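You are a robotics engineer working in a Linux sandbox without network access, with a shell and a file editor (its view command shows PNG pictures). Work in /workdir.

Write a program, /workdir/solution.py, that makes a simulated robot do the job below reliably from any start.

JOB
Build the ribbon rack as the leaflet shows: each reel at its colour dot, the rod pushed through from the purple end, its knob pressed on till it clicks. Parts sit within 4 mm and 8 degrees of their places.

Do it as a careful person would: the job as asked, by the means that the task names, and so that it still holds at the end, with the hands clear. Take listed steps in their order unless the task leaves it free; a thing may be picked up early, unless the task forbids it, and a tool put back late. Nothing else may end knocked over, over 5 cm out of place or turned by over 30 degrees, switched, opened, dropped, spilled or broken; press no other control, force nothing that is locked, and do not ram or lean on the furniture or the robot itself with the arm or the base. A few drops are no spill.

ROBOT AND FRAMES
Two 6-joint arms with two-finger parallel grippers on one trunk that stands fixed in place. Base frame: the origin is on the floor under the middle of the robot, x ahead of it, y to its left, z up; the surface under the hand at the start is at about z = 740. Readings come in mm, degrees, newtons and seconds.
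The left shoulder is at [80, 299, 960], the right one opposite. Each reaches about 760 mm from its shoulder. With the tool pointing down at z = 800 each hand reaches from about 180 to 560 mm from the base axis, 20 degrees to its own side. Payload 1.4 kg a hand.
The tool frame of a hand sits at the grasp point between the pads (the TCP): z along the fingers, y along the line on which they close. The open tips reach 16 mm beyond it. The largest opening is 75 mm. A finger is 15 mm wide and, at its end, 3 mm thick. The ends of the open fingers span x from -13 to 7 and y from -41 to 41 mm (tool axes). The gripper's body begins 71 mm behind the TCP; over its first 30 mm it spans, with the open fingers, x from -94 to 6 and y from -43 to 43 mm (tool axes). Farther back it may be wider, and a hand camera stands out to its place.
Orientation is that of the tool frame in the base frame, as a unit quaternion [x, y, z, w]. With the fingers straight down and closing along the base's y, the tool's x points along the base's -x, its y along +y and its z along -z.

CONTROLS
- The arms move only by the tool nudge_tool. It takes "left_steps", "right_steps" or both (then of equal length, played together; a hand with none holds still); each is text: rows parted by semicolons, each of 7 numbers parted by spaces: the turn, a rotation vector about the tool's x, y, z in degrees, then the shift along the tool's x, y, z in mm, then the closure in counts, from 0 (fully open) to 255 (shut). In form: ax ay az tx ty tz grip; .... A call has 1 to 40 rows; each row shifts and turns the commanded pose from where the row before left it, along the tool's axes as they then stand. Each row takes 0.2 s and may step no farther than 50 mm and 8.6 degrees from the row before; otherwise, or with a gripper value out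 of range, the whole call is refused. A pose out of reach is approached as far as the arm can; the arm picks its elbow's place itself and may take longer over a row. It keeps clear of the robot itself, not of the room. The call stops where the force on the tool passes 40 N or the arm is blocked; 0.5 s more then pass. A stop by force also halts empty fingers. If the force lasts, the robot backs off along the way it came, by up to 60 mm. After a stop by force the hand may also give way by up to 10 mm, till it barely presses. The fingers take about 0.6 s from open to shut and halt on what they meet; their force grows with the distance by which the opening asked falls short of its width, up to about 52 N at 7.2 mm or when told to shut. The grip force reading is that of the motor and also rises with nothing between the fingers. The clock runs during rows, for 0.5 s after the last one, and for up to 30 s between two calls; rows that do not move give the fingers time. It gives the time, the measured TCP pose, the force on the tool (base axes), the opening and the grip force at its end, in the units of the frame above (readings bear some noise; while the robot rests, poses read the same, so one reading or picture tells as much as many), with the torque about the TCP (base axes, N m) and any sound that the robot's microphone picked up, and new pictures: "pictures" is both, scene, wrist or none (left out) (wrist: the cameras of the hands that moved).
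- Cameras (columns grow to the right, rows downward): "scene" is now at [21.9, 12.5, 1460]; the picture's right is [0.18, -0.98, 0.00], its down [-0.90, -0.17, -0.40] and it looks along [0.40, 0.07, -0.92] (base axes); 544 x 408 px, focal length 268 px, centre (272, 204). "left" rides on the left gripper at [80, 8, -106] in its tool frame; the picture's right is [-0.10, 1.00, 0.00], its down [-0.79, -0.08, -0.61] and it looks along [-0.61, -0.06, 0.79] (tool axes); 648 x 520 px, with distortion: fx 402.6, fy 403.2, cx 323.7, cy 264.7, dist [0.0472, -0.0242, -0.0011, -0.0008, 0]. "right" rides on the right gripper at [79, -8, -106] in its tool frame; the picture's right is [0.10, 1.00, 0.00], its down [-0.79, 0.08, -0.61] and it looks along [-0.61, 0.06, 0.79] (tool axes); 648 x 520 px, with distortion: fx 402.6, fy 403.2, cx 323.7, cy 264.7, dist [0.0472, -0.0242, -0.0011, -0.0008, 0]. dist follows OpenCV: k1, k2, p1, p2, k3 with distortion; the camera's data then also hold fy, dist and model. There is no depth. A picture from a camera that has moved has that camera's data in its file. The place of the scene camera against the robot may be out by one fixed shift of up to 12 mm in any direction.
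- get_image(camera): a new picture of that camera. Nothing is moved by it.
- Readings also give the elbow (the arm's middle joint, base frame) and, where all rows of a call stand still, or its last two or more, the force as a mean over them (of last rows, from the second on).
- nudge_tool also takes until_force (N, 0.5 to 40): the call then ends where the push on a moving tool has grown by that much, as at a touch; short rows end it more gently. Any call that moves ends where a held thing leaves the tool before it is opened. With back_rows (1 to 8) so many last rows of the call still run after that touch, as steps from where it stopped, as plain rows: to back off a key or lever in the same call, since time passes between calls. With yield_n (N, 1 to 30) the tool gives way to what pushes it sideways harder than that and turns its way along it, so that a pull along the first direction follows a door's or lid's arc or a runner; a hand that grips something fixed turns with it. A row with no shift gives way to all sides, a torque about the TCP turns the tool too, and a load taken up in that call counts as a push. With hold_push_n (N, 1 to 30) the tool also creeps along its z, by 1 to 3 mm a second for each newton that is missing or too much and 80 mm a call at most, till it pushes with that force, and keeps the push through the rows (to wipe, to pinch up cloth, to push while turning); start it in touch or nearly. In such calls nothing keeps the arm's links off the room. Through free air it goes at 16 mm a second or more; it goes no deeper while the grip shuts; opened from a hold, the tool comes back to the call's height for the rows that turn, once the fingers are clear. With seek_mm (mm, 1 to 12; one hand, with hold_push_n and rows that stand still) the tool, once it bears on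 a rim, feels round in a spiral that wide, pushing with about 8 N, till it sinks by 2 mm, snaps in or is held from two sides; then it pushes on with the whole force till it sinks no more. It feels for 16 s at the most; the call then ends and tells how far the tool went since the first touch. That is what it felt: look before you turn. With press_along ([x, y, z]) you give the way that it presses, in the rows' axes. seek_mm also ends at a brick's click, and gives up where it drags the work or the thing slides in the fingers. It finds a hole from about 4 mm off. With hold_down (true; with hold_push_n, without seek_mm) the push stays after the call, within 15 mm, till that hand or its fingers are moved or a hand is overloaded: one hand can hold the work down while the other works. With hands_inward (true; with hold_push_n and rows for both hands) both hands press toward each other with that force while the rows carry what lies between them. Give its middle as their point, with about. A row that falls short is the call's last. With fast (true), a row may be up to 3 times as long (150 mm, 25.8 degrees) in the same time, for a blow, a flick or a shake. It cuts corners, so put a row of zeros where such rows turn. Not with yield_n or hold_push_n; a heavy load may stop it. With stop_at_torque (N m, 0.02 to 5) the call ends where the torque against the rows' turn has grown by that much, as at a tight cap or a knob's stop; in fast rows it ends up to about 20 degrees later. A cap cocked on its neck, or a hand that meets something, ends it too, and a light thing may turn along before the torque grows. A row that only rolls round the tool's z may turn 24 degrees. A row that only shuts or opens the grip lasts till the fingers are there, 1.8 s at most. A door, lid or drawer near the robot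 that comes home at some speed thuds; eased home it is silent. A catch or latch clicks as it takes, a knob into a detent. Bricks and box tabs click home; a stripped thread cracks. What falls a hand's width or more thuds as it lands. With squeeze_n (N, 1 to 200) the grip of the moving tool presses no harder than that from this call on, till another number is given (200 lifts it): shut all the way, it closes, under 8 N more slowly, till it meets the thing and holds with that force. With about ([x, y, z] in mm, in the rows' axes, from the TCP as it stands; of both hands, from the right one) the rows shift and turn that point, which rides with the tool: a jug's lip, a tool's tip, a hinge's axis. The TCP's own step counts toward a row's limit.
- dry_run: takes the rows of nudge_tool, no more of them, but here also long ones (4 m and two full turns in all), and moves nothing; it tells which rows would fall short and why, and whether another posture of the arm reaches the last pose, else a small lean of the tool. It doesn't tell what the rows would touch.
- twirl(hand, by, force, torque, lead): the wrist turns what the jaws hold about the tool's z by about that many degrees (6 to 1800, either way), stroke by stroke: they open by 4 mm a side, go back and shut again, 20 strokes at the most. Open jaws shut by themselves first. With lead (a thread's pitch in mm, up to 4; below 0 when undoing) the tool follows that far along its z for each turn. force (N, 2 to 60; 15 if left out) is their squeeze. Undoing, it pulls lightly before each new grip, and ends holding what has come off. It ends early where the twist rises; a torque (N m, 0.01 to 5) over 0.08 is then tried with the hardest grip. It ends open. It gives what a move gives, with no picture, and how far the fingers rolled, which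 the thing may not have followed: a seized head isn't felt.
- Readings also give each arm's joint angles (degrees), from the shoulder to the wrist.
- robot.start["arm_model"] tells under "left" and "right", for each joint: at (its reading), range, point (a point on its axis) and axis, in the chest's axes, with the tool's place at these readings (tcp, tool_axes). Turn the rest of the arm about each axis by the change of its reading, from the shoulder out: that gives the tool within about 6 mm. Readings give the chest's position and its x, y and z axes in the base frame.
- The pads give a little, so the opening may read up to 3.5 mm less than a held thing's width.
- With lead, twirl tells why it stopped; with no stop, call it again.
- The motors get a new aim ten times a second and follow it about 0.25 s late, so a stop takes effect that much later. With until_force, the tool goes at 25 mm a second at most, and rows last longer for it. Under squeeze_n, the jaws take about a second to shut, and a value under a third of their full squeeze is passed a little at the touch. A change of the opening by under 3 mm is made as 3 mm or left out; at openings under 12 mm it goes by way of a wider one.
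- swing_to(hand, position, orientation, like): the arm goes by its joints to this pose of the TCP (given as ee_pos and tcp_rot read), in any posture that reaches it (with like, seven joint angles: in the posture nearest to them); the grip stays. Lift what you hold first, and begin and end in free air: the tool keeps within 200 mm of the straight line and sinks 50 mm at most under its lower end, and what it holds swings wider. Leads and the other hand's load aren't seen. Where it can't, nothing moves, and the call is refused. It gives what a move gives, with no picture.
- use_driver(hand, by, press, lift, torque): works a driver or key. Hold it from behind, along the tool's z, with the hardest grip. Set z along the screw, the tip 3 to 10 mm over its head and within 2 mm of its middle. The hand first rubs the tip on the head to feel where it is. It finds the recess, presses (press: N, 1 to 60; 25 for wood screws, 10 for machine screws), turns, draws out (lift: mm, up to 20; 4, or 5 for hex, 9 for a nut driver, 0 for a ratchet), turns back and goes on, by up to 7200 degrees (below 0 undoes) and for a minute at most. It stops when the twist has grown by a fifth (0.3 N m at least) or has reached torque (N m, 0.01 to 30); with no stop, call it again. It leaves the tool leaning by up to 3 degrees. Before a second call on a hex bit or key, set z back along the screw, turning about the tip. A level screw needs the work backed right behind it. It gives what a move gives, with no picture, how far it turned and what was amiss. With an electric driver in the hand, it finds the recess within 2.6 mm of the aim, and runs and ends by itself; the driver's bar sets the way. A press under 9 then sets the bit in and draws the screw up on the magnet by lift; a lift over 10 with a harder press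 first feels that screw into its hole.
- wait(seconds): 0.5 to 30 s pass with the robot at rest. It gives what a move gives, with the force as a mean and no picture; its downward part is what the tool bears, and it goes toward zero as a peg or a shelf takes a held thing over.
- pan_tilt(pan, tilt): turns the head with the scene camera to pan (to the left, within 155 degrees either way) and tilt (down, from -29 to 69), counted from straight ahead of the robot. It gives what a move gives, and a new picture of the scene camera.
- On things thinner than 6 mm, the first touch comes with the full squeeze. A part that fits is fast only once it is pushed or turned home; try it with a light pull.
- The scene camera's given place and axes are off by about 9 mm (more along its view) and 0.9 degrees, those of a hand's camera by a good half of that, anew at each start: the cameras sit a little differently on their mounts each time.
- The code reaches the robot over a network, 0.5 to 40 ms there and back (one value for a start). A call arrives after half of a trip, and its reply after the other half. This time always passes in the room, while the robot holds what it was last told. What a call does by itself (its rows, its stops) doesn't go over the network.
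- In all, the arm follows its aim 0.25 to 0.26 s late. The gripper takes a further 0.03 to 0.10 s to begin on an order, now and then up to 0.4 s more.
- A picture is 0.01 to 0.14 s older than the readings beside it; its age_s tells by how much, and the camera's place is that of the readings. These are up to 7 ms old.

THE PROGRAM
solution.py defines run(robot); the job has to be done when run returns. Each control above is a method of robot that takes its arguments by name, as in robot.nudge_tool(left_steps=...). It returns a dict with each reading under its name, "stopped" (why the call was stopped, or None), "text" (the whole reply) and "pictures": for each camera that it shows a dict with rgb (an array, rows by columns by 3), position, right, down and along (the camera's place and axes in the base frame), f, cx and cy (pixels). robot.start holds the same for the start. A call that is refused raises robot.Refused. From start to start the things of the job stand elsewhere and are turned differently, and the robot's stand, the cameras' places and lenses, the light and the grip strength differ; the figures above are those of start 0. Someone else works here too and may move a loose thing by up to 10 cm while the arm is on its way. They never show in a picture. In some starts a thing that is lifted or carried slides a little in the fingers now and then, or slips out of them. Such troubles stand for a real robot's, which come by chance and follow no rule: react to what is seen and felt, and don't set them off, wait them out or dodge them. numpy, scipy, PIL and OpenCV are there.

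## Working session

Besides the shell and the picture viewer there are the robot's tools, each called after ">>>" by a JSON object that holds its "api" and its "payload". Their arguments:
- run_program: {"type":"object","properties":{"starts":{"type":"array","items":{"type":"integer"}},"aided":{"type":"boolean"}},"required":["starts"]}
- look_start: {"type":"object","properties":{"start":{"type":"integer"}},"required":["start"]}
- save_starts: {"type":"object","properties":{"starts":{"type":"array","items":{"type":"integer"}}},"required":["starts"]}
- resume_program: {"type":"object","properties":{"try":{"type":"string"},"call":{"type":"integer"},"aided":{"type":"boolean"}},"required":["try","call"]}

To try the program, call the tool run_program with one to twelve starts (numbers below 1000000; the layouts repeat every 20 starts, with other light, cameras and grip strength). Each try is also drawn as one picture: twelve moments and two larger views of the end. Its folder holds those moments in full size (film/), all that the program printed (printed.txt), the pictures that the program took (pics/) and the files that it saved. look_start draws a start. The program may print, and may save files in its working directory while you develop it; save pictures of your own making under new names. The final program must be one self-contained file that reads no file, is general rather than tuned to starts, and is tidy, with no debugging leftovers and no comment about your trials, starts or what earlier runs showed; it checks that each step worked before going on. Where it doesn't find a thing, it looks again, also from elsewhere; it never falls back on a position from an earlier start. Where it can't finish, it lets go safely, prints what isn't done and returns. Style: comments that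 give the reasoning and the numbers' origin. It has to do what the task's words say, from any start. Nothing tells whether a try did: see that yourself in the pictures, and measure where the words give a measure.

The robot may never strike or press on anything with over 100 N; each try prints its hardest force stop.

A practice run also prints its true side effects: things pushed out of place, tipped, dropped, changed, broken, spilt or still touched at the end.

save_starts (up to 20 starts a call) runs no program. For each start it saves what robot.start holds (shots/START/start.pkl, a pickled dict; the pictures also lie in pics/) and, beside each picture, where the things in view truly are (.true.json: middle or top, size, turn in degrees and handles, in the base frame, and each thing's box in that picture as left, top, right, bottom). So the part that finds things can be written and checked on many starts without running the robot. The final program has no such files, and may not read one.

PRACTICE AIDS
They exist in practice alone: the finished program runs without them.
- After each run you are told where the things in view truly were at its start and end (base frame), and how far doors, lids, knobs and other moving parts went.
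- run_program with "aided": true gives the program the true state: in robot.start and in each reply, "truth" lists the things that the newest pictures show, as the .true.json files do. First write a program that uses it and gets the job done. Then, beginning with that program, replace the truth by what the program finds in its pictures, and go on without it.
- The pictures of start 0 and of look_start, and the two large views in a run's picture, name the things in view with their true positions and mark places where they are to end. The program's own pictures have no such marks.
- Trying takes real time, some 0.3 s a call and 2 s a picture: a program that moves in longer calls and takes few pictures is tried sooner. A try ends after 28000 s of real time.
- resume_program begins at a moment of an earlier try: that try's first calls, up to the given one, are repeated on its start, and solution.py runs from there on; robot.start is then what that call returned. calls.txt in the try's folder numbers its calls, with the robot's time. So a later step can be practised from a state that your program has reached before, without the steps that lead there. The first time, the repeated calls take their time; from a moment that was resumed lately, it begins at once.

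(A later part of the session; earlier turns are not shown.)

```bash
cd /workdir; cat dev/src/4_arm.py
```

```text
# ---------------------------------------------------------------- arms

class Trouble(Exception):
    """A step could not be done."""


class OutOfReach(Trouble):
    def __init__(self, arm):
        super().__init__(f'the {arm.side} arm does not reach there')


JOINTS = [0, 1, 3, 4, 5, 6]      # the third of the seven readings is no joint
SHOULDER, ELBOW = 1, 2
# Degrees by which a motor trails its aim before it moves: friction against the soft servo.
LAG = np.array([.28, .95, .5, .4, .45, .42])
# Half the backlash beyond the encoder, in the two joints that no weight holds to one side.
PLAY = np.array([.16, 0, 0, 0, .16, 0])
# A joint that moves at all sticks and slips, and ends about this many degrees off its aim.
SCATTER = np.array([.13, .25, .22, .2, .18, .15])
JOINT_SETS = np.array([[n >> j & 1 for j in range(6)] for n in range(1, 64)], bool)
# Degrees by which a link sags beyond its encoder, per mm that a degree of its joint lowers the tool.
SAG = np.array([0, .17, .13, 0, 0, 0])
# N m per degree between aim and motor, from the force readings in touch.
STIFFNESS = np.array([1.4, 1.4, 1.4, .175, .175, .175])

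# Front edge and top of the deck that the arms stand on; a hand's camera has to stay off it.
DECK_X, DECK_Z = 160, 860


class Arm:
    """An arm that is told true poses. Its joint readings are out by fixed offsets and its frame
    by a fixed shift; Cell.calibrate finds both. It is steered in joint space, where friction
    and backlash can be made up for."""

    def __init__(self, cell, side):
        self.cell, self.robot, self.side = cell, cell.robot, side
        self.sign = 1 if side == 'left' else -1
        start = cell.reading
        model = start['arm_model'][side]
        chest = frame(np.array(start['chest axes'], float).T, start['chest position'])
        self.zero = np.array(model['at'], float)[JOINTS]
        self.limits = np.array(model['range'], float)[JOINTS]
        self.points = apply(chest, np.array(model['point'])[JOINTS])
        self.axes = unit(np.array(model['axis'])[JOINTS] @ chest[:3, :3].T)
        self.tool = chest @ frame(Rotation.from_matrix(np.array(model['tool_axes']).T).as_matrix(),
                                  model['tcp'])
        self.offsets, self.moved = np.zeros(6), np.zeros(3)
        self.mount = np.eye(4)               # the camera in the tool frame
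        self.aim = self.motors()             # what the motors were last told
        self.slack = np.zeros(6)             # where the links stand within their backlash
        self.band = np.c_[np.zeros(6), LAG]  # middle and half width of each joint's dead band
        self.doubt = np.array([np.diag([.4, lag / 4]) ** 2 for lag in LAG])
        self.closure = 0
        self.part = self.grip = None         # what the hand holds, and its pose in the tool frame
        self.way_out = None                  # where to back off to, while it can't go straight up

    def read(self, name):
        return np.array(self.cell.reading[f'{self.side}_{name}'], float)

    def width(self):
        return float(self.read('gripper_width'))

    def chain(self, q):
        """Tool pose and Jacobian (per degree) at the joint angles q."""
        T, axes, points = np.eye(4), np.zeros((6, 3)), np.zeros((6, 3))
        for i in range(6):
            axes[i], points[i] = T[:3, :3] @ self.axes[i], apply(T, self.points[i])
            R = cv2.Rodrigues(self.axes[i] * np.radians(q[i] - self.zero[i]))[0]
            T = T @ frame(R, self.points[i] - R @ self.points[i])
        T = T @ self.tool
        return T, np.vstack([np.radians(np.cross(axes, T[:3, 3] - points)).T, axes.T])

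    def unchain(self, T, q):
        """Joint angles near q for a tool pose, and by how much they miss it."""
        for _ in range(30):
            now, J = self.chain(q)
            miss = gap(T, now)
            if norm(miss) < .005:
                break
            step = np.linalg.solve(J.T @ J + 1e-3 * np.eye(6), J.T @ miss)
            q = q + step * min(1, 20 / abs(step).max())
        return q, norm(miss)

    def read_pose(self):
        return frame(Rotation.from_quat(self.read('tcp_rot')).as_matrix(), self.read('ee_pos'))

    def motors(self):
        """The motors' angles. They are read to 0.1 degrees; the pose reading refines them."""
        q = self.read('joint angles')[JOINTS]
        T, J = self.chain(q)
        A = J / [[.1], [.1], [.1], [.06], [.06], [.06]]
        miss = gap(self.read_pose(), T) / [.1, .1, .1, .06, .06, .06]
        return q + np.linalg.solve(A.T @ A + np.eye(6) / .05 ** 2, A.T @ miss)

    def q(self):
        return self.motors() + self.slack

    def bend(self, q):
        """By how much the links stand off the angles q."""
        return self.offsets - SAG * self.chain(q)[1][2]

    def pose(self, q=None):
        q = self.q() if q is None else q
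        return shift(self.moved) @ self.chain(q + self.bend(q))[0]

    def solve(self, T, q):
        for _ in range(2):
            bend = self.bend(q)
            q, miss = self.unchain(shift(-self.moved) @ T, q + bend)
            q = q - bend
        return q, miss

    def learn(self, sights):
        """Sets offsets and shift from pairs of joint angles and true tool poses."""
        def misses(x):
            self.offsets, self.moved = x[:6], x[6:]
            out = [gap(self.pose(q), T) / [.7, .7, .7, .15, .15, .15] for q, T in sights]
            return np.r_[np.ravel(out), x / [4, 2.5, 2.5, 2.5, 2.5, 2.5, 40, 40, 15]]
        return misses(least_squares(misses, np.r_[self.offsets, self.moved], loss='soft_l1', f_scale=2).x)

    def room(self, T):
        """Degrees left to the nearest joint stop at T; below 0 if T is out of reach.
        A nearly straight elbow counts as a stop, as the arm can't steer there."""
        ahead = T[:3, 3] - self.points[0]
        heading = np.degrees(np.arctan2(ahead[1], ahead[0])) * self.axes[0, 2]
        q, miss = self.solve(T, np.array([heading, 45, 75, 55, 90, 0]))
        q[5] = (q[5] + 180) % 360 - 180
        camera = (self.chain(q)[0] @ self.mount)[:3, 3]
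        on_deck = camera[0] < DECK_X + 35 and camera[2] < DECK_Z + 30
        on_shoulder = norm((camera - self.points[0])[:2]) < 95 and 930 < camera[2] < 1040
        if miss > .1 or on_deck or on_shoulder:
            return -90
        return min((q - self.limits[:, 0]).min(), (self.limits[:, 1] - q).min(), q[ELBOW] - 22)

    def rows(self, aims):
        """The rows of nudge_tool that lead through these joint aims."""
        out, last = [], self.chain(self.aim)[0]
        for aim in aims:
            T = self.chain(aim)[0]
            step = six(inv(last) @ T)
            out.append(' '.join(f'{v:.4f}' for v in (*step[3:], *step[:3])) + f' {self.closure}')
            last = T
        return '; '.join(out)

    def backlash(self):
        """The wrist's play closes when the hand leans aside, as its weight then takes it up."""
        return PLAY * [1, 1, 1, 1, abs(self.read('joint angles')[5] - 90) < 12, 1]

    def played(self, before, aims, whole, pressing):
        """Brings aim, backlash and dead bands up to date after a call."""
        now, link, (middle, half) = self.motors(), before + self.slack, self.band.T
        path = [before]
        for aim in aims * whole:
            path.append(np.clip(path[-1], aim - middle - half, aim - middle + half))
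        play = self.backlash()
        for motors in path + np.outer(np.linspace(0, 1, len(path) + 1)[1:], now - path[-1]):
            link = np.clip(link, motors - play, motors + play)
        self.slack = link - now
        # Rows are relative, so after a stop it isn't known where the aim has got to.
        self.aim = aims[-1] if whole else now + middle
        self.doubt[:, 0, 0] += (.03 ** 2 + .002 * abs(now - before).max()) if whole else 1
        if whole and not pressing:
            # A joint that was dragged to the end shows one edge of its band, to about 0.2 degrees.
            for j, trail in enumerate(self.aim - middle - path[-1]):
                seen = self.aim[j] - middle[j] - now[j]
                way = np.sign(trail if abs(trail) > .99 * half[j] else seen * (abs(seen) > 1.5 * half[j]))
                if way:
                    H = np.array([1, way])
                    gain = self.doubt[j] @ H / (H @ self.doubt[j] @ H + .2 ** 2)
                    self.band[j] += gain * (seen - way * half[j])
                    self.doubt[j] -= np.outer(gain, H @ self.doubt[j])

    def send(self, aims, pressing=False):
        self.cell.play({self: aims}, pressing)

    def lead(self, targets):
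        """Aims for the joint angles given. A joint that is to move is aimed ahead by its lag and
        backlash; one that is to stay is aimed at the middle of its band, where friction holds it."""
        (middle, half), link, motors = self.band.T, self.q(), self.motors()
        aim, aims = motors + middle, []
        for target in targets:
            way = np.sign(target - link) * (abs(target - link) > .06)
            aim = np.where(way != 0, target + middle + way * (half + self.backlash()), aim)
            link = np.where(way != 0, target, link)
            aims.append(aim)
        return aims

    def jacobian(self, point):
        T, J = self.chain(self.q() + self.bend(self.q()))
        return np.vstack([J[:3] + np.radians(np.cross(J[3:].T, T[:3, :3] @ point)).T, J[3:]])

    def steer(self, T, point, way, within=(.5, 2., .9), rows=1, pressing=False):
        """One small step of the tool's point towards where T has it, by the set of joints that
        is likely to end nearest. within is what may be left: across way, along it, and in degrees.
        True if the point is there already."""
        across, along, degrees = within
        W = np.diag(1 / np.r_[1, 1, 1, np.ones(3) * degrees])
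        W[:3, :3] = (np.eye(3) - np.outer(way, way)) / across + np.outer(way, way) / along
        A, miss = W @ self.jacobian(point), W @ gap(T @ shift(point), self.pose() @ shift(point))
        if max(norm(miss[:3]), norm(miss[3:])) < 1.2:
            return True
        steps = [np.linalg.solve((A * on).T @ (A * on) + .05 * np.eye(6), (A * on).T @ miss)
                 for on in JOINT_SETS]
        step = min(steps, key=lambda d: norm(A @ d - miss) ** 2 + np.sum((A * SCATTER * (d != 0)) ** 2))
        self.turn_joints(step, max(rows, int(abs(step).max() / 2) + 1), pressing)
        return False

    def turn_joints(self, step, rows, pressing=False):
        q = self.q()
        aims = self.lead([q + step * (i + 1) / rows for i in range(rows)])
        self.send(aims + aims[-1:], pressing)

    def settle(self, T, point=(0, 0, 0), way=Z, within=(.5, 2., .9), tries=5):
        return any(self.steer(T, np.array(point), way, within) for _ in range(tries))

    def relax(self):
        """Stops pressing, without moving."""
        rest = self.lead([self.q()])[0]
        rows = int(abs(rest - self.aim).max() / 1.5) + 1
        self.send([self.aim + (rest - self.aim) * (i + 1) / rows for i in range(rows)], True)

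    def plan(self, poses, step):
        """Joint angles along straight lines through the poses, at most step mm apart."""
        q = self.q()
        last, targets = self.pose(q), []
        for T in poses:
            way = gap(T, last)
            n = int(np.ceil(max(norm(way[:3]) / step, norm(way[3:]) / min(5.5, step / 2), 1)))
            for i in range(n):
                q, miss = self.solve(between(last, T, (i + 1) / n), q)
                if miss > .1 or (q < self.limits[:, 0]).any() or (q > self.limits[:, 1]).any():
                    raise OutOfReach(self)
                targets.append(q)
            last = T
        return targets

    def move(self, *poses, step=30., pressing=False):
        aims = self.lead(self.plan(poses, step))
        self.send(aims + aims[-1:], pressing)

    def set_opening(self, opening):
        self.closure = int(round(255 * (1 - opening / 75)))
        self.send([self.aim] * 2, True)

    def holds(self):
        """The pads give, so the opening reads up to 3.5 mm under the width held."""
        return self.part is not None and self.closure == 255 and -3.6 < self.width() - self.part.kind.width < 2

    def hulls(self):
        return [apply(self.pose(), hull) for hull in hand_hulls(self.width())]

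    def load(self):
        """The hulls of what the hand holds, in the tool frame."""
        return [apply(self.grip, hull) for hull in self.part.kind.hulls] if self.part else []

    def lowest(self, T):
        return apply(T, np.vstack(hand_hulls(self.width()) + self.load()))[:, 2].min()

    def look(self):
        """A picture of this hand's camera, with its true pose and both hands masked."""
        for _ in range(4):      # a picture is older than its readings, so the arm has to be at rest
            before = self.read_pose()
            view = View(self.cell.note(self.robot.get_image(camera=self.side))['pictures'][self.side])
            if norm(gap(self.read_pose(), before)) < .3:
                break
            log('  moving', gap(self.read_pose(), before))
            self.cell.note(self.robot.wait(seconds=.5))
        view.pose = self.pose() @ self.mount
        view.free = 1 - view.paint(self.hulls())
        return view.without(self.cell.other(self).hulls())

    def find_mount(self, picture):
        """The camera's true place on the hand, from the outline of the open fingers."""
        view, shape = View(picture), finger_shape(self.width())
        guess = best_shift([(view, shape)], self.read_pose(), (13, .8), (13, .8), (15, 1.5))
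        fit = Fit([(view, shape)], guess, (5, 5, 5, .3, .3, .3), (5, 3, 2))
        self.mount = inv(fit.pose) @ view.pose
        return fit.share

    def viewpoint(self, target, aspect, distance, below=23.):
        """The tool pose of the given aspect whose camera has the target at that distance,
        below degrees from the fingers' direction. Under 30 degrees it is clear of the fingers."""
        ray = np.array([-np.sin(np.radians(below)), 0, np.cos(np.radians(below))])
        return shift(target - apply(aspect, self.mount[:3, 3] + distance * ray)) @ aspect
```

```bash
cd /workdir; cat dev/src/6_cell.py
```

```text
# ---------------------------------------------------------------- the work cell

END_ON = (3, 1, 2, .5, .5, 1)     # the base's spread from beyond an end, where y can hardly be seen


class Cell:
    """Both arms, and what is known of the things before them."""

    def __init__(self, robot):
        self.robot, self.reading = robot, dict(robot.start)
        self.arms = self.left, self.right = Arm(self, 'left'), Arm(self, 'right')
        self.base = None             # the rack's base, where it was last seen
        self.built = []              # parts on the rack, with their poses in the base's frame
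        self.loose = []              # parts that were seen lying about
        self.lost_at = np.zeros(3)   # where a search begins
        self.clicked = False

    def note(self, reply):
        self.reading.update(reply)
        self.clicked |= 'click' in reply['text'] or 'snap' in reply['text']
        return reply

    def other(self, arm):
        return self.left if arm is self.right else self.right

    def nearer(self, point):
        return self.left if point[1] > 0 else self.right

    def play(self, aims, pressing=False):
        """Plays the joint aims of one or both arms."""
        for i in range(0, max(map(len, aims.values())), 40):
            some = {arm: path[i:i + 40] for arm, path in aims.items()}
            before = {arm: arm.motors() for arm in some}
            steps = {f'{arm.side}_steps': arm.rows(path) for arm, path in some.items()}
            try:
                reply = self.note(self.robot.nudge_tool(**steps, pictures='none'))
            except self.robot.Refused as refusal:
                raise Trouble(str(refusal))
            whole = not reply['stopped'] and 'out of reach' not in reply['text']
            for arm, path in some.items():
                arm.played(before[arm], path, whole, pressing)
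            if not whole:
                raise Trouble(reply['stopped']) if reply['stopped'] else OutOfReach(arm)

    # -- getting about

    def clear_height(self):
        """16 mm over all that stands on the board: the arms may sag by 10 mm on their way."""
        reels = any(part.kind.round for part in self.built)
        return BOARD_Z + 16 + (BASE_HEIGHT + 54 if reels else 58)

    def raised(self, arm, T):
        return shift(0, 0, max(0, self.clear_height() - arm.lowest(T))) @ T

    def aloft(self, arm, T):
        """T at a clear height; far out, the arm gets so high only with the hand pitched forward."""
        poses = [self.raised(arm, shift(T[:3, 3]) @ turn(-pitch * Y) @ frame(T[:3, :3])) for pitch in range(0, 25, 5)]
        return next((pose for pose in poses if arm.room(pose) > 2), poses[0])

    def rise(self, arm):
        if arm.lowest(arm.pose()) < self.clear_height() - 3:
            arm.move(self.aloft(arm, arm.pose()), step=15)

    def travel(self, arm, T):
        """Up, across and down to T."""
        self.rise(arm)
        up, over = arm.pose(), self.aloft(arm, T)
        arm.move(*[self.aloft(arm, between(up, over, s)) for s in (.25, .5, .75, 1)])
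        if norm(gap(over, T)) > 3:
            arm.move(T, step=12)

    def let_go(self, arm, spare):
        """Opens by spare on either side, once the hand no longer presses."""
        arm.relax()
        kind, arm.part = arm.part.kind, None
        arm.set_opening(kind.width + 2 * spare)

    def step_back(self, arm):
        """Lets go of the rod's head or the knob, and draws off from that end of the rack."""
        self.let_go(arm, 6)
        arm.move(shift(0, 10 * arm.sign, 30) @ arm.pose(), step=8)
        arm.set_opening(75)

    def park(self, arm):
        """Beside its own shoulder, where the other arm has the whole board to itself."""
        if arm.part in self.built:
            self.step_back(arm)
        T = shift(270, 400 * arm.sign, 940) @ hand_down()
        if norm(gap(T, arm.pose())) > 30:
            self.travel(arm, T)

    def make_room(self, arm, point):
        """Parks the other arm, unless that holds the rod and stays 250 mm from the point."""
        other = self.other(arm)
        holds_rod = other.part is not None and other.part.kind is ROD
        if not holds_rod or other.part in self.built and abs(point[1] - other.pose()[1, 3]) < 250:
            self.park(other)

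    def least_pitch(self, arm, poses, most, room=5):
        """The least pitch, forward before backward, at which the arm reaches all of poses(pitch), or None."""
        for pitch in *range(0, most + 1, 5), -5, -10, -15, -20:
            if all(arm.room(T) > room for T in poses(pitch)):
                return pitch
        return None

    def view_from(self, arm, target, yaw, lean, distance, below=23.):
        """Looks at the target, turned by yaw towards the arm's own side; None if it can't get there."""
        def pose(pitch):
            aspect = hand_down(-arm.sign * yaw, lean, pitch)
            return self.raised(arm, arm.viewpoint(target, aspect, distance, below))
        pitch = self.least_pitch(arm, lambda pitch: [pose(pitch)], 45, 8)
        if pitch is None:
            return None
        try:
            self.travel(arm, pose(pitch))
        except OutOfReach:
            return None
        return arm.look()

    # -- the base as the common reference

    def get_ready(self):
        for arm in self.arms:
            if arm.find_mount(self.robot.start['pictures'][arm.side]) < .5:
                raise Trouble(f'the {arm.side} camera does not make out its fingers')
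        T = self.search_base(self.left, bare_base)
        self.base = shift(T[0, 3], T[1, 3], BOARD_Z + BASE_HEIGHT) @ turn(angles(T)[2] * Z)
        for arm in self.arms:
            self.calibrate(arm)
        self.recentre()

    def search_base(self, arm, finder):
        """The spots lie half a view apart and cover what both arms reach."""
        spots = [np.array([x, y, BOARD_Z]) for y in (0, 220, -220) for x in (370, 520, 230)]
        for spot in spots if self.base is None else [self.base[:3, 3]] + spots:
            self.make_room(arm, spot + 150 * arm.sign * Y)
            view = self.view_from(arm, spot, 0 if self.base is None else 50, 0, 380)
            T = view and finder(view)
            if T is not None:
                return T
        raise Trouble('the base is nowhere to be seen')

    def calibrate(self, arm):
        """Looks at the base from all sides that the arm will work from."""
        self.park(self.other(arm))
        sights = []
        for yaw, lean, y, distance in ((10, 15, 0, 360), (-15, 25, 30, 270), (45, 5, -30, 300), (85, 20, 0, 280),
                                       (75, 40, 30, 390), (30, 30, 20, 240), (0, 5, -40, 230)):
            view = self.view_from(arm, apply(self.base, -arm.sign * y * Y), yaw, lean, distance)
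            seen = view and bare_base(view)
            if seen is not None:
                sights.append((arm.q(), self.base @ inv(seen) @ arm.pose()))
                miss = arm.learn(sights)
        if len(sights) < 4:
            raise Trouble(f'the {arm.side} camera does not make out the base')
        log('cal', len(sights), abs(miss[:-9]).reshape(-1, 6).max(1), arm.offsets, arm.moved)

    def recentre(self):
        """So far the frame is that of the first rough sight of the base. The shoulders stand within
        a few millimetres of where the model has them, which sets it right."""
        told = np.array([arm.points[0] for arm in self.arms]) * [1, 1, 0]
        seen = told + [arm.moved * [1, 1, 0] for arm in self.arms]
        yaw = np.degrees(np.cross(unit(seen[0] - seen[1]), unit(told[0] - told[1]))[2])
        change = shift(told.mean(0)) @ turn(yaw * Z) @ shift(-seen.mean(0))
        self.base = change @ self.base
        for arm in self.arms:
            arm.offsets = arm.offsets + np.eye(6)[0] * yaw * arm.axes[0, 2]
            arm.moved = apply(change, arm.points[0] + arm.moved) - arm.points[0]

    def base_in(self, view, spread=(5, 5, 3, .6, .6, 1.5)):
        """The base's pose as this view has it, or None. Seen from beyond an end, the rack hides
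        most of its base, and the end plate there helps out."""
        view = view.without([apply(arm.pose(), hull) for arm in self.arms for hull in arm.load()])
        hidden = [hull for part in self.built for hull in part.hulls()]
        near = [(view, placed(END_PLATE.in_slot, part.pose)) for part in self.built
                if part.kind is END_PLATE and view.eye(self.base)[1] / part.pose[1, 3] > 1.8]

        def fit(prior):
            T = prior
            for reaches in (10, 5), (3, 2):
                last = Fit([(view.without(hidden, T), base_shape)] + near, T, spread, reaches, prior)
                T = last.pose
            return last

        best = fit(self.base)
        if best.share < .8:
            whole = [(view.without(hidden, self.base), base_shape)] + near
            guesses = best_shift(whole, self.base, (16, 1), (16, 1), (0, 1)), *bases_from_dots(view)
            best = max([best] + [fit(T) for T in guesses], key=lambda f: f.count)
        log('   base', six(inv(self.base) @ best.pose), best.count, round(best.share, 2))
        # A steeply pitched camera has only the far edge and an end in view; then nearly all has to fit.
        return best.pose if best.count > 12 and best.share > (.55 if best.count > 30 else .8) else None

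    def see_base(self, arm, *spread):
        """Takes the base from this hand's camera, so that what is left of the arm's error drops out."""
        view = arm.look()
        base = self.base_in(view, *spread)
        if base is None or norm(gap(base, self.base)) > 15:
            raise Trouble('the base is not where it was')
        self.base = base
        return view

    # -- the loose parts

    def survey(self, spot):
        """Notes the parts around a spot, from a height that shows 180 x 500 mm below the fingers."""
        arm = self.nearer(spot)
        self.make_room(arm, spot)
        view = self.view_from(arm, spot, 0, 0, 345, 18)
        for part, *_ in sightings(view, KINDS) if view else ():
            log('  saw', part.kind.name, six(inv(self.base) @ part.pose))
            self.loose = [old for old in self.loose if norm(old.middle() - part.middle()) > 20] + [part]

    def inspect(self, arm, part):
        """The part as two close views from different sides have it, or None if it isn't there."""
        self.make_room(arm, part.middle())
        views = []
        for yaw in 75, 0, 40, -30:
            view = len(views) < 2 and self.view_from(arm, part.middle(), yaw, 8, 240, 21)
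            if view:
                views.append(view)
        return make_out(views, part.kind, part.middle())

    def find(self, kind, arm=None):
        """A loose part of this kind; of several the nearest, as the hand's camera has to pass over it
        to get at the others. If it is not where it was seen, the board is searched, and once more
        from other spots, as fingers or neighbours may have hidden it."""
        spots = []
        for xs, ys in ((-50, 90), (-240, 0, 240)), ((-120, 20, 140), (-320, -120, 120, 320)):
            spots += sorted((apply(self.base, [x, y, -BASE_HEIGHT]) for x in xs for y in ys),
                            key=lambda spot: norm(spot - self.lost_at))
        for spot in [None] + spots:
            if spot is not None:
                self.survey(spot)
            for seen in sorted((p for p in self.loose if p.kind is kind), key=lambda p: p.pose[0, 3]):
                self.loose.remove(seen)
                self.lost_at = seen.middle()
                part = self.inspect(arm or self.nearer(seen.middle()), seen)
                if part is not None:
                    log('found', kind.name, six(inv(self.base) @ part.pose))
                    return part
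        raise Trouble(f'the {kind.name} is nowhere to be seen')
```

```bash
cd /workdir; sed -n 1,290p dev/src/7_job.py
```

```text
# ---------------------------------------------------------------- the job

LEAN = 35            # for rod and knob: the fingers' sloping edge then stands clear of the end plates
ROD_HOME = -4.2      # the rod's middle along the rack when its head is at the end plate
STUB_TIP = 104
ROD_GRIP = -98.5
SLOT_ORDER = 0, 5, 1, 2, 3, 4


def slot_pose(slot):
    return shift(AXIS_X, SLOT_Y[slot], 0)


def rolled(T):
    """A round part's pose, rolled about its axis so that its z is up."""
    y = T[:3, 1]
    x = unit(np.cross(y, Z))
    return frame(np.array([x, y, np.cross(x, y)]).T, T[:3, 3])


def facing_left(T):
    """Plates and reels are the same on both faces."""
    return T if T[1, 1] > 0 else T @ turn(180 * Z)


class Job(Cell):

    # -- taking hold

    def place(self, part):
        return self.base @ part.pose if part in self.built else part.pose

    def holder(self):
        return next((arm for arm in self.arms if arm.part is not None), None)

    def pitch_for(self, arm, poses, most, room=5):
        pitch = self.least_pitch(arm, poses, most, room)
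        if pitch is None:
            raise OutOfReach(arm)
        return pitch

    def refine(self, arm, part):
        """Looks at a part from just over it, where the arm's error is that of the grasp."""
        view, shape = arm.look(), part.kind.seen(part.pose)[0]
        guess = best_shift([(view, shape)], part.pose, (8, .8), (8, .8), (4, 2))
        spread = 5, 5, 2.5, .3, .01 if part.kind.round else .5, 3
        fit = Fit([(view, shape)], guess, spread, (6, 3, 2), part.pose)
        log('  refine', part.kind.name, six(inv(part.pose) @ fit.pose), fit.count, round(fit.share, 2))
        if fit.share < .5 or fit.count < 20:
            raise Trouble(f'the {part.kind.name} is not where it was')
        part.pose = fit.pose

    def grip(self, arm, part, grasp, spare):
        """Goes down around the part and shuts. grasp is the tool's pose in the part's frame."""
        kind, pose = part.kind, self.place(part)
        T = pose @ grasp
        arm.move(shift(0, 0, 24) @ T, step=15)
        arm.settle(shift(0, 0, 24) @ T, within=(1.5, 3, 1.5), tries=2)
        arm.move(T, step=8)
        for _ in range(4):
            arm.settle(T, within=(1.2, 1.2, 1.5), tries=10)
            if abs(gap(T, arm.pose())[2]) > 2.5:
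                raise Trouble(f'the fingers do not get down around the {kind.name}')
            arm.set_opening(0)
            if arm.width() < kind.width + 2:
                break
            log('  wide', arm.width(), six(inv(pose) @ arm.pose()), arm.read('wrist_force'))
            arm.set_opening(kind.width + 2 * spare)     # they have met the rails that it lies between
            T = shift(0, 0, 1.5) @ T
        # Shut, the fingers have the part midway between them and square to them.
        off, across = six(grasp @ inv(arm.pose()) @ pose), grasp[:3, 1]
        log('  took', kind.name, arm.width(), off)
        arm.part = part
        arm.grip = inv(grasp) @ shift(off[:3] - across * (off[:3] @ across)) @ turn(across * (off[3:] @ across))
        if not arm.holds():
            raise Trouble(f'the fingers did not get the {kind.name}')

    def take(self, arm, part, grasp, spare, aside):
        """Picks a part up. The fingers open by spare on either side; from aside the camera sees past them."""
        self.make_room(arm, self.place(part)[:3, 3])
        arm.set_opening(part.kind.width + 2 * spare)
        self.travel(arm, self.place(part) @ shift(aside) @ grasp)
        if part in self.built:
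            self.see_base(arm)
        else:
            self.refine(arm, part)
        self.grip(arm, part, grasp, spare)
        if part in self.built:
            self.built.remove(part)
            part.pose = self.base @ part.pose
        arm.move(shift(0, 0, 20) @ arm.pose(), step=5)

    def check_grip(self, arm, views, pivot):
        """Finds the part in the fingers. It can only have slid along them or turned between them."""
        kind, T = arm.part.kind, arm.pose() @ arm.grip
        sights = [(view, kind.shape) for view in views]
        closing = abs(arm.grip[1, :3]).argmax()
        free = [axis for axis in range(3) if axis != closing]
        spin = 0 if kind.round and closing == 1 else 1
        E = np.eye(3)
        poses = np.array([T @ shift(pivot + a * E[free[0]] + b * E[free[1]]) @ turn(c * E[closing]) @ shift(-pivot)
                          for a, b, c in grid((7, 1), (7, 1), (15 * spin, 3) if kind is not ROD else (4, .25))])
        spread = np.full(6, .2)
        spread[free], spread[3 + closing] = 5, 5 if spin else .01
        if kind is ROD:
            spread[[2, 5]] = 2, .7
        if kind in (ROD, KNOB):
            spread[1] = .7
        at = shift(pivot)
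        about = [(view, placed(shape, inv(at))) for view, shape in sights]
        stayed = Fit(about, T @ at, np.minimum(spread, 1.5), (4, 3, 2))
        slid = Fit(about, best_of(sights, T, poses) @ at, spread, (4, 3, 2), T @ at)
        fit = slid if slid.count > 1.1 * stayed.count else stayed
        log('  grip', kind.name, six(inv(T @ at) @ fit.pose), fit.count, round(fit.share, 2), 'SLID' if fit is slid else '', stayed.count)
        if fit.share < .4:
            raise Trouble(f'the {kind.name} is not to be made out in the fingers')
        arm.grip = inv(arm.pose()) @ fit.pose @ inv(at)

    def on_rack(self, arm, goal):
        """The held part's pose against its goal on the rack."""
        return gap(inv(self.base) @ arm.pose() @ arm.grip, goal)

    # -- plates and reels

    def lower_in(self, arm, goal, entry, tip, tries):
        """Lowers the held part to its goal on the rack; entry mm above it, it may catch on a rim.
        Friction holds a tip where it lands, and the wrist is too soft to drag it along. So the
        part is tapped down by the shoulder alone, which leaves the other joints where they were
        set, and is lifted and aimed anew until it sinks in. True if it has."""
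        point, rim_at = apply(arm.grip, tip), entry

        def tool(*p):
            return self.base @ shift(p) @ goal @ inv(arm.grip)

        def height():
            return self.on_rack(arm, goal)[2] - rim_at

        def stroke(mm):
            arm.turn_joints(np.eye(6)[SHOULDER] * mm / sink[2], 3, mm < 0)

        def come_down():
            """Straight down from over the rails, which stand 9 mm high beside the slots."""
            arm.move(tool(0, 0, entry + 16), step=8)
            self.see_base(arm)
            arm.settle(tool(0, 0, entry + 14), point, within=(1.5, 3, 1.5), tries=3)
            arm.move(tool(0, 0, entry + 5), step=4)

        self.travel(arm, tool(0, 0, entry + 16))
        come_down()
        for dx, dy in tries:
            self.see_base(arm)
            sink = arm.jacobian(point)[:3, SHOULDER]
            way = sink / sink[2]
            aimed = arm.settle(shift(4.5 * way) @ tool(dx, dy, rim_at), point, unit(way), (.5, 1.8, (1.3, 1.3, .8)), 12)
            before = self.on_rack(arm, goal)
            if height() > 7.5 and arm.read('wrist_force')[2] > 2.5:
                log('  stuck', before, arm.read('wrist_force'))
                come_down()
                continue
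            stroke(-9 - height())
            if height() > -4 and arm.read('wrist_force')[2] < 3:
                stroke(-12)
            log('  tap', aimed, (dx, dy), before[:3] - [0, 0, rim_at] - way * (before[2] - rim_at), before[2:] - [entry, 0, 0, 0], '->', self.on_rack(arm, goal)[:3] - [0, 0, entry], arm.read('wrist_force'))
            if height() > -2:
                rim_at = (rim_at + entry + np.clip(height() + rim_at - entry + 1, -1, 3)) / 2
                stroke(4 - height())
                continue
            for extra, slack in (6, 3.5), (14, 5.5):
                x, y = self.on_rack(arm, goal)[:2]
                arm.move(tool(x / 2, y / 2, -extra), step=4, pressing=True)
                self.see_base(arm)
                log('  home', self.on_rack(arm, goal), arm.read('wrist_force'))
                if self.on_rack(arm, goal)[2] < slack:
                    return True
            arm.move(shift(0, 0, 5 - height()) @ arm.pose(), step=4)
        arm.move(shift(0, 0, 16) @ arm.pose(), step=4)
        return False

    def shows(self, view, part):
        """Whether a view has this part at its place on the rack."""
        base = view and self.base_in(view)
        if base is None:
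            return False
        fit = Fit([(view, part.kind.seen(part.pose)[0])], base @ part.pose, (1.5, 2, 2, 1.5, .5, 1.5), (4, 3, 2))
        log('  left', part.kind.name, gap(inv(base) @ fit.pose, part.pose), fit.count, round(fit.share, 2))
        return fit.share > .3 and norm(gap(inv(base) @ fit.pose, part.pose)[:3]) < 4

    def check_built(self, arm, part):
        """A part that has been let go has to show at its place, from here or else from two other sides."""
        target = self.place(part)[:3, 3]
        if not (self.shows(arm.look(), part)
                or any(self.shows(self.view_from(arm, target, yaw, 10, 260), part) for yaw in (0, 50))):
            self.built.remove(part)
            self.lost_at = target
            raise Trouble(f'the {part.kind.name} has not stayed in its place')

    def leave(self, arm, goal, spare):
        part = arm.part
        part.pose = goal
        self.built.append(part)
        self.let_go(arm, spare)
        arm.move(shift(0, 0, 32) @ arm.pose(), step=10)
        arm.set_opening(75)
        self.check_built(arm, part)

    def free_slots(self, kind, arm):
        """Empty slots for this kind of plate, the nearest to the arm first."""
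        slots = [slot for slot in ((0, 5) if kind is END_PLATE else (1, 2, 3, 4)) if not self.in_slot(slot)]
        return slots[::arm.sign]

    def in_slot(self, slot):
        return next((part for part in self.built if np.allclose(part.pose, slot_pose(slot))), None)

    def take_plate(self, kind, slot):
        """Takes a plate by its faces, pitched no more than reach needs, with 4 degrees to spare should it
        turn in the fingers. If that is over 25 degrees, it is taken for a nearer slot instead."""
        waiting = [part for part in map(self.in_slot, SLOT_ORDER[SLOT_ORDER.index(slot):]) if part]
        part = waiting[0] if waiting else self.find(kind)
        source = self.place(part)
        if waiting:
            arm = self.nearer((self.base @ slot_pose(slot))[:3, 3])
            options = [(arm, slot, 40), (self.other(arm), slot, 40)]
        else:
            if not kind.stands(source):
                raise Trouble(f'the {kind.name} has fallen over')
            arm, source = self.nearer(source[:3, 3]), facing_left(source)
            options = [(arm, slot, 25), (arm, self.free_slots(kind, arm)[0], 40)]
            part.pose = source
        for arm, target, most in options:
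            pitch = self.least_pitch(arm, lambda pitch: [
                shift(0, 0, up) @ T @ shift(0, 0, 32) @ hand_down(pitch=p) for up in (0, 72)
                for T, p in ((source, pitch), (self.base @ slot_pose(target), pitch - 4))], most)
            if pitch is not None:
                log('PLATE', slot, target, arm.side, pitch)
                self.take(arm, part, shift(0, 0, 32) @ hand_down(pitch=pitch), 12, (0, 25, 45))
                return arm
        raise Trouble(f'the {kind.name} is out of reach')

    def set_plate(self, arm, slot):
        """Sets the held plate in its slot or, if this arm doesn't reach that, in one where it waits for the other."""
        other, kind = self.other(arm), arm.part.kind
        for reach in (.6, 1, 1.5):
            # Edge-on, the hand's own camera can't tell how far forward the plate sits; the other one can.
            spot = self.base @ shift(-30, 118 * arm.sign, 45)
            self.park(other)
            self.travel(arm, spot @ inv(arm.grip))
            side = self.view_from(other, spot[:3, 3], 85, 22, 380, 33)
            own = self.see_base(arm)
            base = side and self.base_in(side)
            if base is None:
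                raise Trouble(f'the {other.side} camera does not make out the base')
            side.pose = self.base @ inv(base) @ side.pose
            self.check_grip(arm, [own, side], AXIS_Z * Z)
            self.park(other)
            goals = [slot_pose(s) for s in [slot] + self.free_slots(kind, arm)]
            goal = max(goals, key=lambda goal: min(5, *(
                arm.room(self.base @ shift(0, 0, up) @ goal @ inv(arm.grip)) for up in (0, 72))))
            tries = reach * np.array([(0, 0), (0, 0), (-1, 0), (1, 0), (0, .5), (0, -.5)])
            if self.lower_in(arm, goal, TAB, -TAB * Z, tries):
                return self.leave(arm, goal, 6)
        raise Trouble(f'the {kind.name} does not go in')

    def fit_plate(self, slot):
        for _ in range(4):
            if self.in_slot(slot):
                return
            self.set_plate(self.holder() or self.take_plate(DIVIDER if 0 < slot < 5 else END_PLATE, slot), slot)
        raise Trouble('neither arm reaches the slot')

    def fit_reel(self, colour):
        """A reel is taken by its faces, 13 mm over its middle; about its axis the hand may stand at any pitch."""
        grasp = shift(0, 0, 29) @ hand_down()

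        def pitched(T):
            return T @ turn(-Y * self.pitch_for(
                arm, lambda pitch: [shift(0, 0, up) @ T @ turn(-pitch * Y) @ grasp for up in (0, 62)], 45))

        log('REEL', colour)
        arm = self.holder()
        if arm is None:
            part = self.find(REELS[colour])
            if abs(part.pose[2, 1]) > .5:
                raise Trouble(f'the {colour} reel has fallen over')
            arm = self.nearer(part.pose[:3, 3])
            part.pose = pitched(rolled(facing_left(part.pose)))
            self.take(arm, part, grasp, 8, (0, -20 * arm.sign, 45))
        goal = inv(self.base) @ pitched(self.base @ shift(AXIS_X, DOT_Y[colour], 27))
        self.travel(arm, self.aloft(arm, self.base @ goal @ grasp))
        self.check_grip(arm, [arm.look()], np.zeros(3))
        if not self.lower_in(arm, goal, 38, np.zeros(3), [(0, 0), (0, -1), (0, 1), (0, 0), (0, -2), (0, 2)]):
```

```bash
cd /workdir; sed -n 290,540p dev/src/7_job.py
```

```text
        if not self.lower_in(arm, goal, 38, np.zeros(3), [(0, 0), (0, -1), (0, 1), (0, 0), (0, -2), (0, 2)]):
            raise Trouble(f'the {colour} reel does not go in')
        self.leave(arm, goal, 3)

    # -- rod and knob

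    def take_round(self, arm, kind, y):
        """Takes rod or knob across its axis at y, with the camera behind it and the fingers clear of the board."""
        part, aspect = self.find(kind, arm), hand_down(-90 * arm.sign, LEAN)
        if abs(part.pose[2, 1]) > .5:
            raise Trouble(f'the {kind.name} stands on end')
        level = rolled(part.pose)
        pitch = self.pitch_for(arm, lambda pitch: [
            shift(0, 0, up) @ level @ turn(-pitch * Y) @ shift(0, y, 8) @ aspect for up in (0, 60)], 45, 2)
        part.pose = level @ turn(-pitch * Y)
        lowest = apply(part.pose @ shift(0, y, 0) @ aspect, np.vstack(hand_hulls(22)))[:, 2].min()
        axis = apply(part.pose, y * Y)[2]
        depth = 5.3 if axis < BOARD_Z + 14.5 else 9     # on the board, the tips have to stay over its rails
        up = np.clip((axis - depth - lowest) / np.cos(np.radians(pitch)), 8, 14)
        log('  pitch', pitch, 'up', up)
        self.take(arm, part, shift(0, y, up) @ aspect, 5, (0, 10 * arm.sign, 35))

    def axis_goal(self, arm, y, travel):
        """The pose on the rack's axis at y, rolled so that the arm reaches it and travel mm before."""
        def goal(pitch):
            return shift(AXIS_X, y, AXIS_Z) @ turn(-pitch * Y)
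        return goal(self.pitch_for(arm, lambda pitch: [
            self.base @ shift(0, arm.sign * back, 0) @ goal(pitch) @ inv(arm.grip) for back in (0, travel)], 45, 10))

    def thread_rod(self):
        arm, other = self.right, self.left
        log('ROD')
        if arm.part is None:
            self.take_round(arm, ROD, ROD_GRIP)
        self.park(other)
        goal = self.axis_goal(arm, ROD_HOME, 215)
        entry = SLOT_Y[5] - 6 - STUB_TIP - ROD_HOME

        def tool(y, x=0, z=0):
            return self.base @ shift(x, y, z) @ goal @ inv(arm.grip)

        def depth():
            return self.on_rack(arm, goal)[1]

        self.travel(arm, tool(entry - 30))
        self.check_grip(arm, [arm.look()], -93 * Y)
        arm.way_out = tool(entry - 20)
        point = apply(arm.grip, STUB_TIP * Y)
        for dx, dz in [(0, 0), (0, 0), (0, 1.5), (0, -1.5), (1.5, 0), (-1.5, 0)] * 2:
            for _ in range(2):
                self.see_base(arm, END_ON)
                arm.settle(tool(entry - 10, dx, dz), point, self.base[:3, 1], (.6, 2, .7), 8)
            log('  aimed', six(inv(self.base @ shift(0, entry, 0) @ goal @ shift(0, STUB_TIP, 0)) @ arm.pose() @ arm.grip @ shift(0, STUB_TIP, 0)))
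            for y in 3, 16:
                arm.steer(tool(entry + y, dx, dz), point, self.base[:3, 1], (.6, 2, 1.5), 3, True)
                log('  in', self.on_rack(arm, goal) - [0, entry, 0, 0, 0, 0], arm.read('wrist_force'))
            self.see_base(arm, END_ON)
            if depth() > entry + 10:
                break
            arm.move(tool(entry - 14), step=5)
        else:
            raise Trouble('the rod does not go in')
        self.view_from(other, apply(self.base, [0, 40, 20]), 60, 10, 330, 30)
        aside = np.array([0, 0, .5])
        for _ in range(16):
            was = depth()
            arm.move(tool(min(was + (30 if was < -70 else 20), 5), aside[0], aside[2]), step=6, pressing=True)
            base = self.base_in(arm.look(), (3, 3, 2, .5, .5, 1))
            if base is not None and norm(gap(base, self.base)) < 8:     # near the end, the hand hides the base
                self.base = base
            force = arm.read('wrist_force') @ self.base[:3, :3]
            log('  rod', self.on_rack(arm, goal), force, aside)
            # The holes guide the rod, so the hand gives way to them: 3 N stand for about 1 mm.
            aside = np.clip(.7 * aside + .3 * (force - np.clip(force, -1, 1)), -3, 3)
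            if depth() > -6:
                if (self.find_stub(other) or 0) > ROD_HOME + STUB_TIP - 3:
                    break
            if depth() < was + 4 and depth() > -100:
                self.reseat(arm)
        else:
            raise Trouble('the rod does not go through')
        self.reseat(arm)
        tip = self.find_stub(other) or ROD_HOME + STUB_TIP
        self.see_base(other)
        arm.way_out, arm.part.pose = None, shift(0, tip - STUB_TIP - ROD_HOME, 0) @ goal
        arm.grip = inv(arm.pose()) @ self.base @ arm.part.pose
        self.built.append(arm.part)

    def find_stub(self, arm):
        """How far along the rack the rod's thin end stands beyond the red end plate; None if it doesn't show."""
        def tip(eye):
            P, *rest = ROD.shape(eye)
            return tuple(column[P[:, 1] > STUB_TIP - 6] for column in (P, *rest))

        view = arm.look()
        base = self.base_in(view)
        if base is None:
            return None
        home = base @ shift(AXIS_X, ROD_HOME, AXIS_Z - .5)
        guess = best_of([(view, tip)], home, np.array([home @ shift(x, y - 3, 0) for x, y in grid((1.5, .5), (6, .5))]))
        fit = Fit([(view, tip)], guess, (1, 4, .3, .01, .01, .01), (2, 2))
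        log('  stub', six(inv(home) @ fit.pose), fit.count, fit.share)
        return apply(inv(base) @ fit.pose, STUB_TIP * Y)[1] if fit.share > .6 else None

    def reseat(self, arm):
        """Lets the rod drop into its holes and takes it again as it lies."""
        arm.relax()
        arm.set_opening(ROD.width + 8)
        arm.set_opening(0)

    def squeeze(self):
        """Both hands press towards each other along the rod, harder step by step, until it clicks.
        The wrists would bend by over 10 degrees under that force, so each motor is aimed ahead by
        what its share of the load costs it, and by what it has still given way."""
        way = self.base[:3, 1]
        rest = {arm: arm.q() for arm in self.arms}
        extra = {arm: np.zeros(6) for arm in self.arms}
        for force in np.arange(2, 27, 2.):
            aims, gone = {}, {arm: gap(arm.pose(), arm.pose(rest[arm]))[:3] @ way for arm in self.arms}
            for arm in self.arms:
                J = arm.jacobian(arm.grip[:3, 3])
                along = np.linalg.solve(J, np.r_[way, 0, 0, 0])
                held = rest[arm] + along * (gone[arm] - gone[self.other(arm)]) / 2
                extra[arm] += .5 * (held - arm.q())
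                lead = np.degrees(J[:3].T @ way) / 1000 * -arm.sign * force / STIFFNESS
                aim = held + arm.band[:, 0] + lead + extra[arm]
                aims[arm] = [arm.aim + (aim - arm.aim) * s for s in (1 / 3, 2 / 3, 1, 1)]
            self.play(aims, True)
            log('  press', force, *[x for a in self.arms for x in (a.read('wrist_force'), gap(a.pose(), a.pose(rest[a]))[:3])])
            if self.clicked:
                break
        eased = {arm: arm.lead([arm.q()])[0] for arm in self.arms}
        n = int(max(abs(arm.aim - eased[arm]).max() for arm in self.arms) / 1.5) + 1
        self.play({arm: [arm.aim + (eased[arm] - arm.aim) * (i + 1) / n for i in range(n)] for arm in self.arms}, True)

    def hold_rod(self, rod):
        """Takes the threaded rod's head again, to back it against the knob."""
        arm, grasp = self.right, shift(0, ROD_GRIP, 8) @ hand_down(90, LEAN)
        arm.set_opening(ROD.width + 10)
        self.travel(arm, self.place(rod) @ shift(0, -25, 35) @ grasp)
        self.see_base(arm, END_ON)
        self.grip(arm, rod, grasp, 5)

    def press_knob(self):
        arm, back = self.left, self.right
        log('KNOB')
        rod = next(part for part in self.built if part.kind is ROD)
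        if arm.part is None:
            self.take_round(arm, KNOB, 4)
        goal = self.axis_goal(arm, ROD_HOME + STUB_TIP, 45)

        def tool(y, x=0, z=0):
            """The rod may give way along its holes, and the knob's goal with it."""
            y += apply(inv(self.base) @ back.pose() @ back.grip, np.zeros(3))[1] - ROD_HOME if back.part else 0
            return self.base @ shift(x, y, z - .5) @ goal @ inv(arm.grip)

        self.travel(arm, tool(40))
        if back.part is None:
            self.hold_rod(rod)
        self.check_grip(arm, [arm.look()], np.zeros(3))
        point = apply(arm.grip, -11 * Y)
        arm.way_out, self.clicked = tool(25), False
        for dx, dz in [(0, 0), (0, 0), (0, 1.5), (0, -1.5), (1.5, 0), (-1.5, 0)]:
            for _ in range(2):
                self.see_base(arm, END_ON)
                arm.settle(tool(11 + 6, dx, dz), point, self.base[:3, 1], (.5, 2, .9), 8)
            log('  aimed', self.on_rack(arm, goal), self.on_rack(back, rod.pose))
            for y in 9, 3:
                arm.steer(tool(y, dx, dz), point, self.base[:3, 1], (.5, 2, 1.5), 2, True)
                log('  touched', self.on_rack(arm, goal), arm.read('wrist_force'), back.read('wrist_force'))
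            self.squeeze()
            if self.clicked:
                break
            arm.move(tool(11 + 9), step=5)
        else:
            raise Trouble('the knob does not click')
        log('  eased', self.on_rack(arm, goal), self.on_rack(back, rod.pose))
        knob = arm.part
        arm.way_out, knob.pose = None, goal
        self.built.append(knob)
        self.park(back)
        self.step_back(arm)
        self.check_built(arm, knob)
        self.park(arm)

    # -- the whole job

    def recover(self):
        """Gets both hands clear after a trouble, keeps what they still hold, and finds the base anew."""
        self.note(self.robot.wait(seconds=1))
        for arm in self.arms:
            if arm.part is not None and not arm.holds():
                self.lost_at, arm.part = arm.pose()[:3, 3], None
            if arm.way_out is not None:
                way_out, arm.way_out = arm.way_out, None
                arm.move(way_out, step=5)
            if arm.part is None:
                arm.set_opening(min(75, arm.width() + 8))
            if arm.part not in self.built:
                self.rise(arm)
            if arm.part is None:
                arm.set_opening(75)
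        busy = self.right.part is not None and self.right.part.kind is not ROD
        self.base = self.search_base(self.right if busy else self.left, self.base_in)

    def attempt(self, step, *args):
        count = len(self.built)
        for tries_left in range(4, -1, -1):
            try:
                if tries_left < 4:
                    self.recover()
                if len(self.built) == count or step == self.fit_plate:
                    step(*args)
                return
            except Trouble as trouble:
                log('TROUBLE', trouble)
                if not tries_left:
                    raise

    def give_up(self):
        """Sets down what the hands hold, where it was taken, and clears them."""
        for arm in self.arms:
            try:
                if arm.way_out is not None:
                    arm.move(arm.way_out, step=5)
                if arm.holds() and arm.part not in self.built:
                    self.park(self.other(arm))
                    self.travel(arm, shift(0, 0, 2) @ arm.part.pose @ inv(arm.grip))
                    self.let_go(arm, 5)
                self.park(arm)
            except Trouble as trouble:
                print(f'The {arm.side} hand could not be cleared: {trouble}.')


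def run(robot):
    job = Job(robot)
    steps = [(f'the plate in slot {slot + 1}', job.fit_plate, slot) for slot in SLOT_ORDER]
    steps += [(f'the {colour} reel', job.fit_reel, colour) for colour in reversed(DOT_Y)]
    steps += [('the rod', job.thread_rod), ('the knob', job.press_knob)]
    try:
        job.get_ready()
        while steps:
            job.attempt(*steps[0][1:])
            steps.pop(0)
    except Trouble as trouble:
        job.give_up()
        print(f'Stopped: {trouble}. Not done:', ', '.join(step[0] for step in steps))
    else:
        print('The rack is built.')
```

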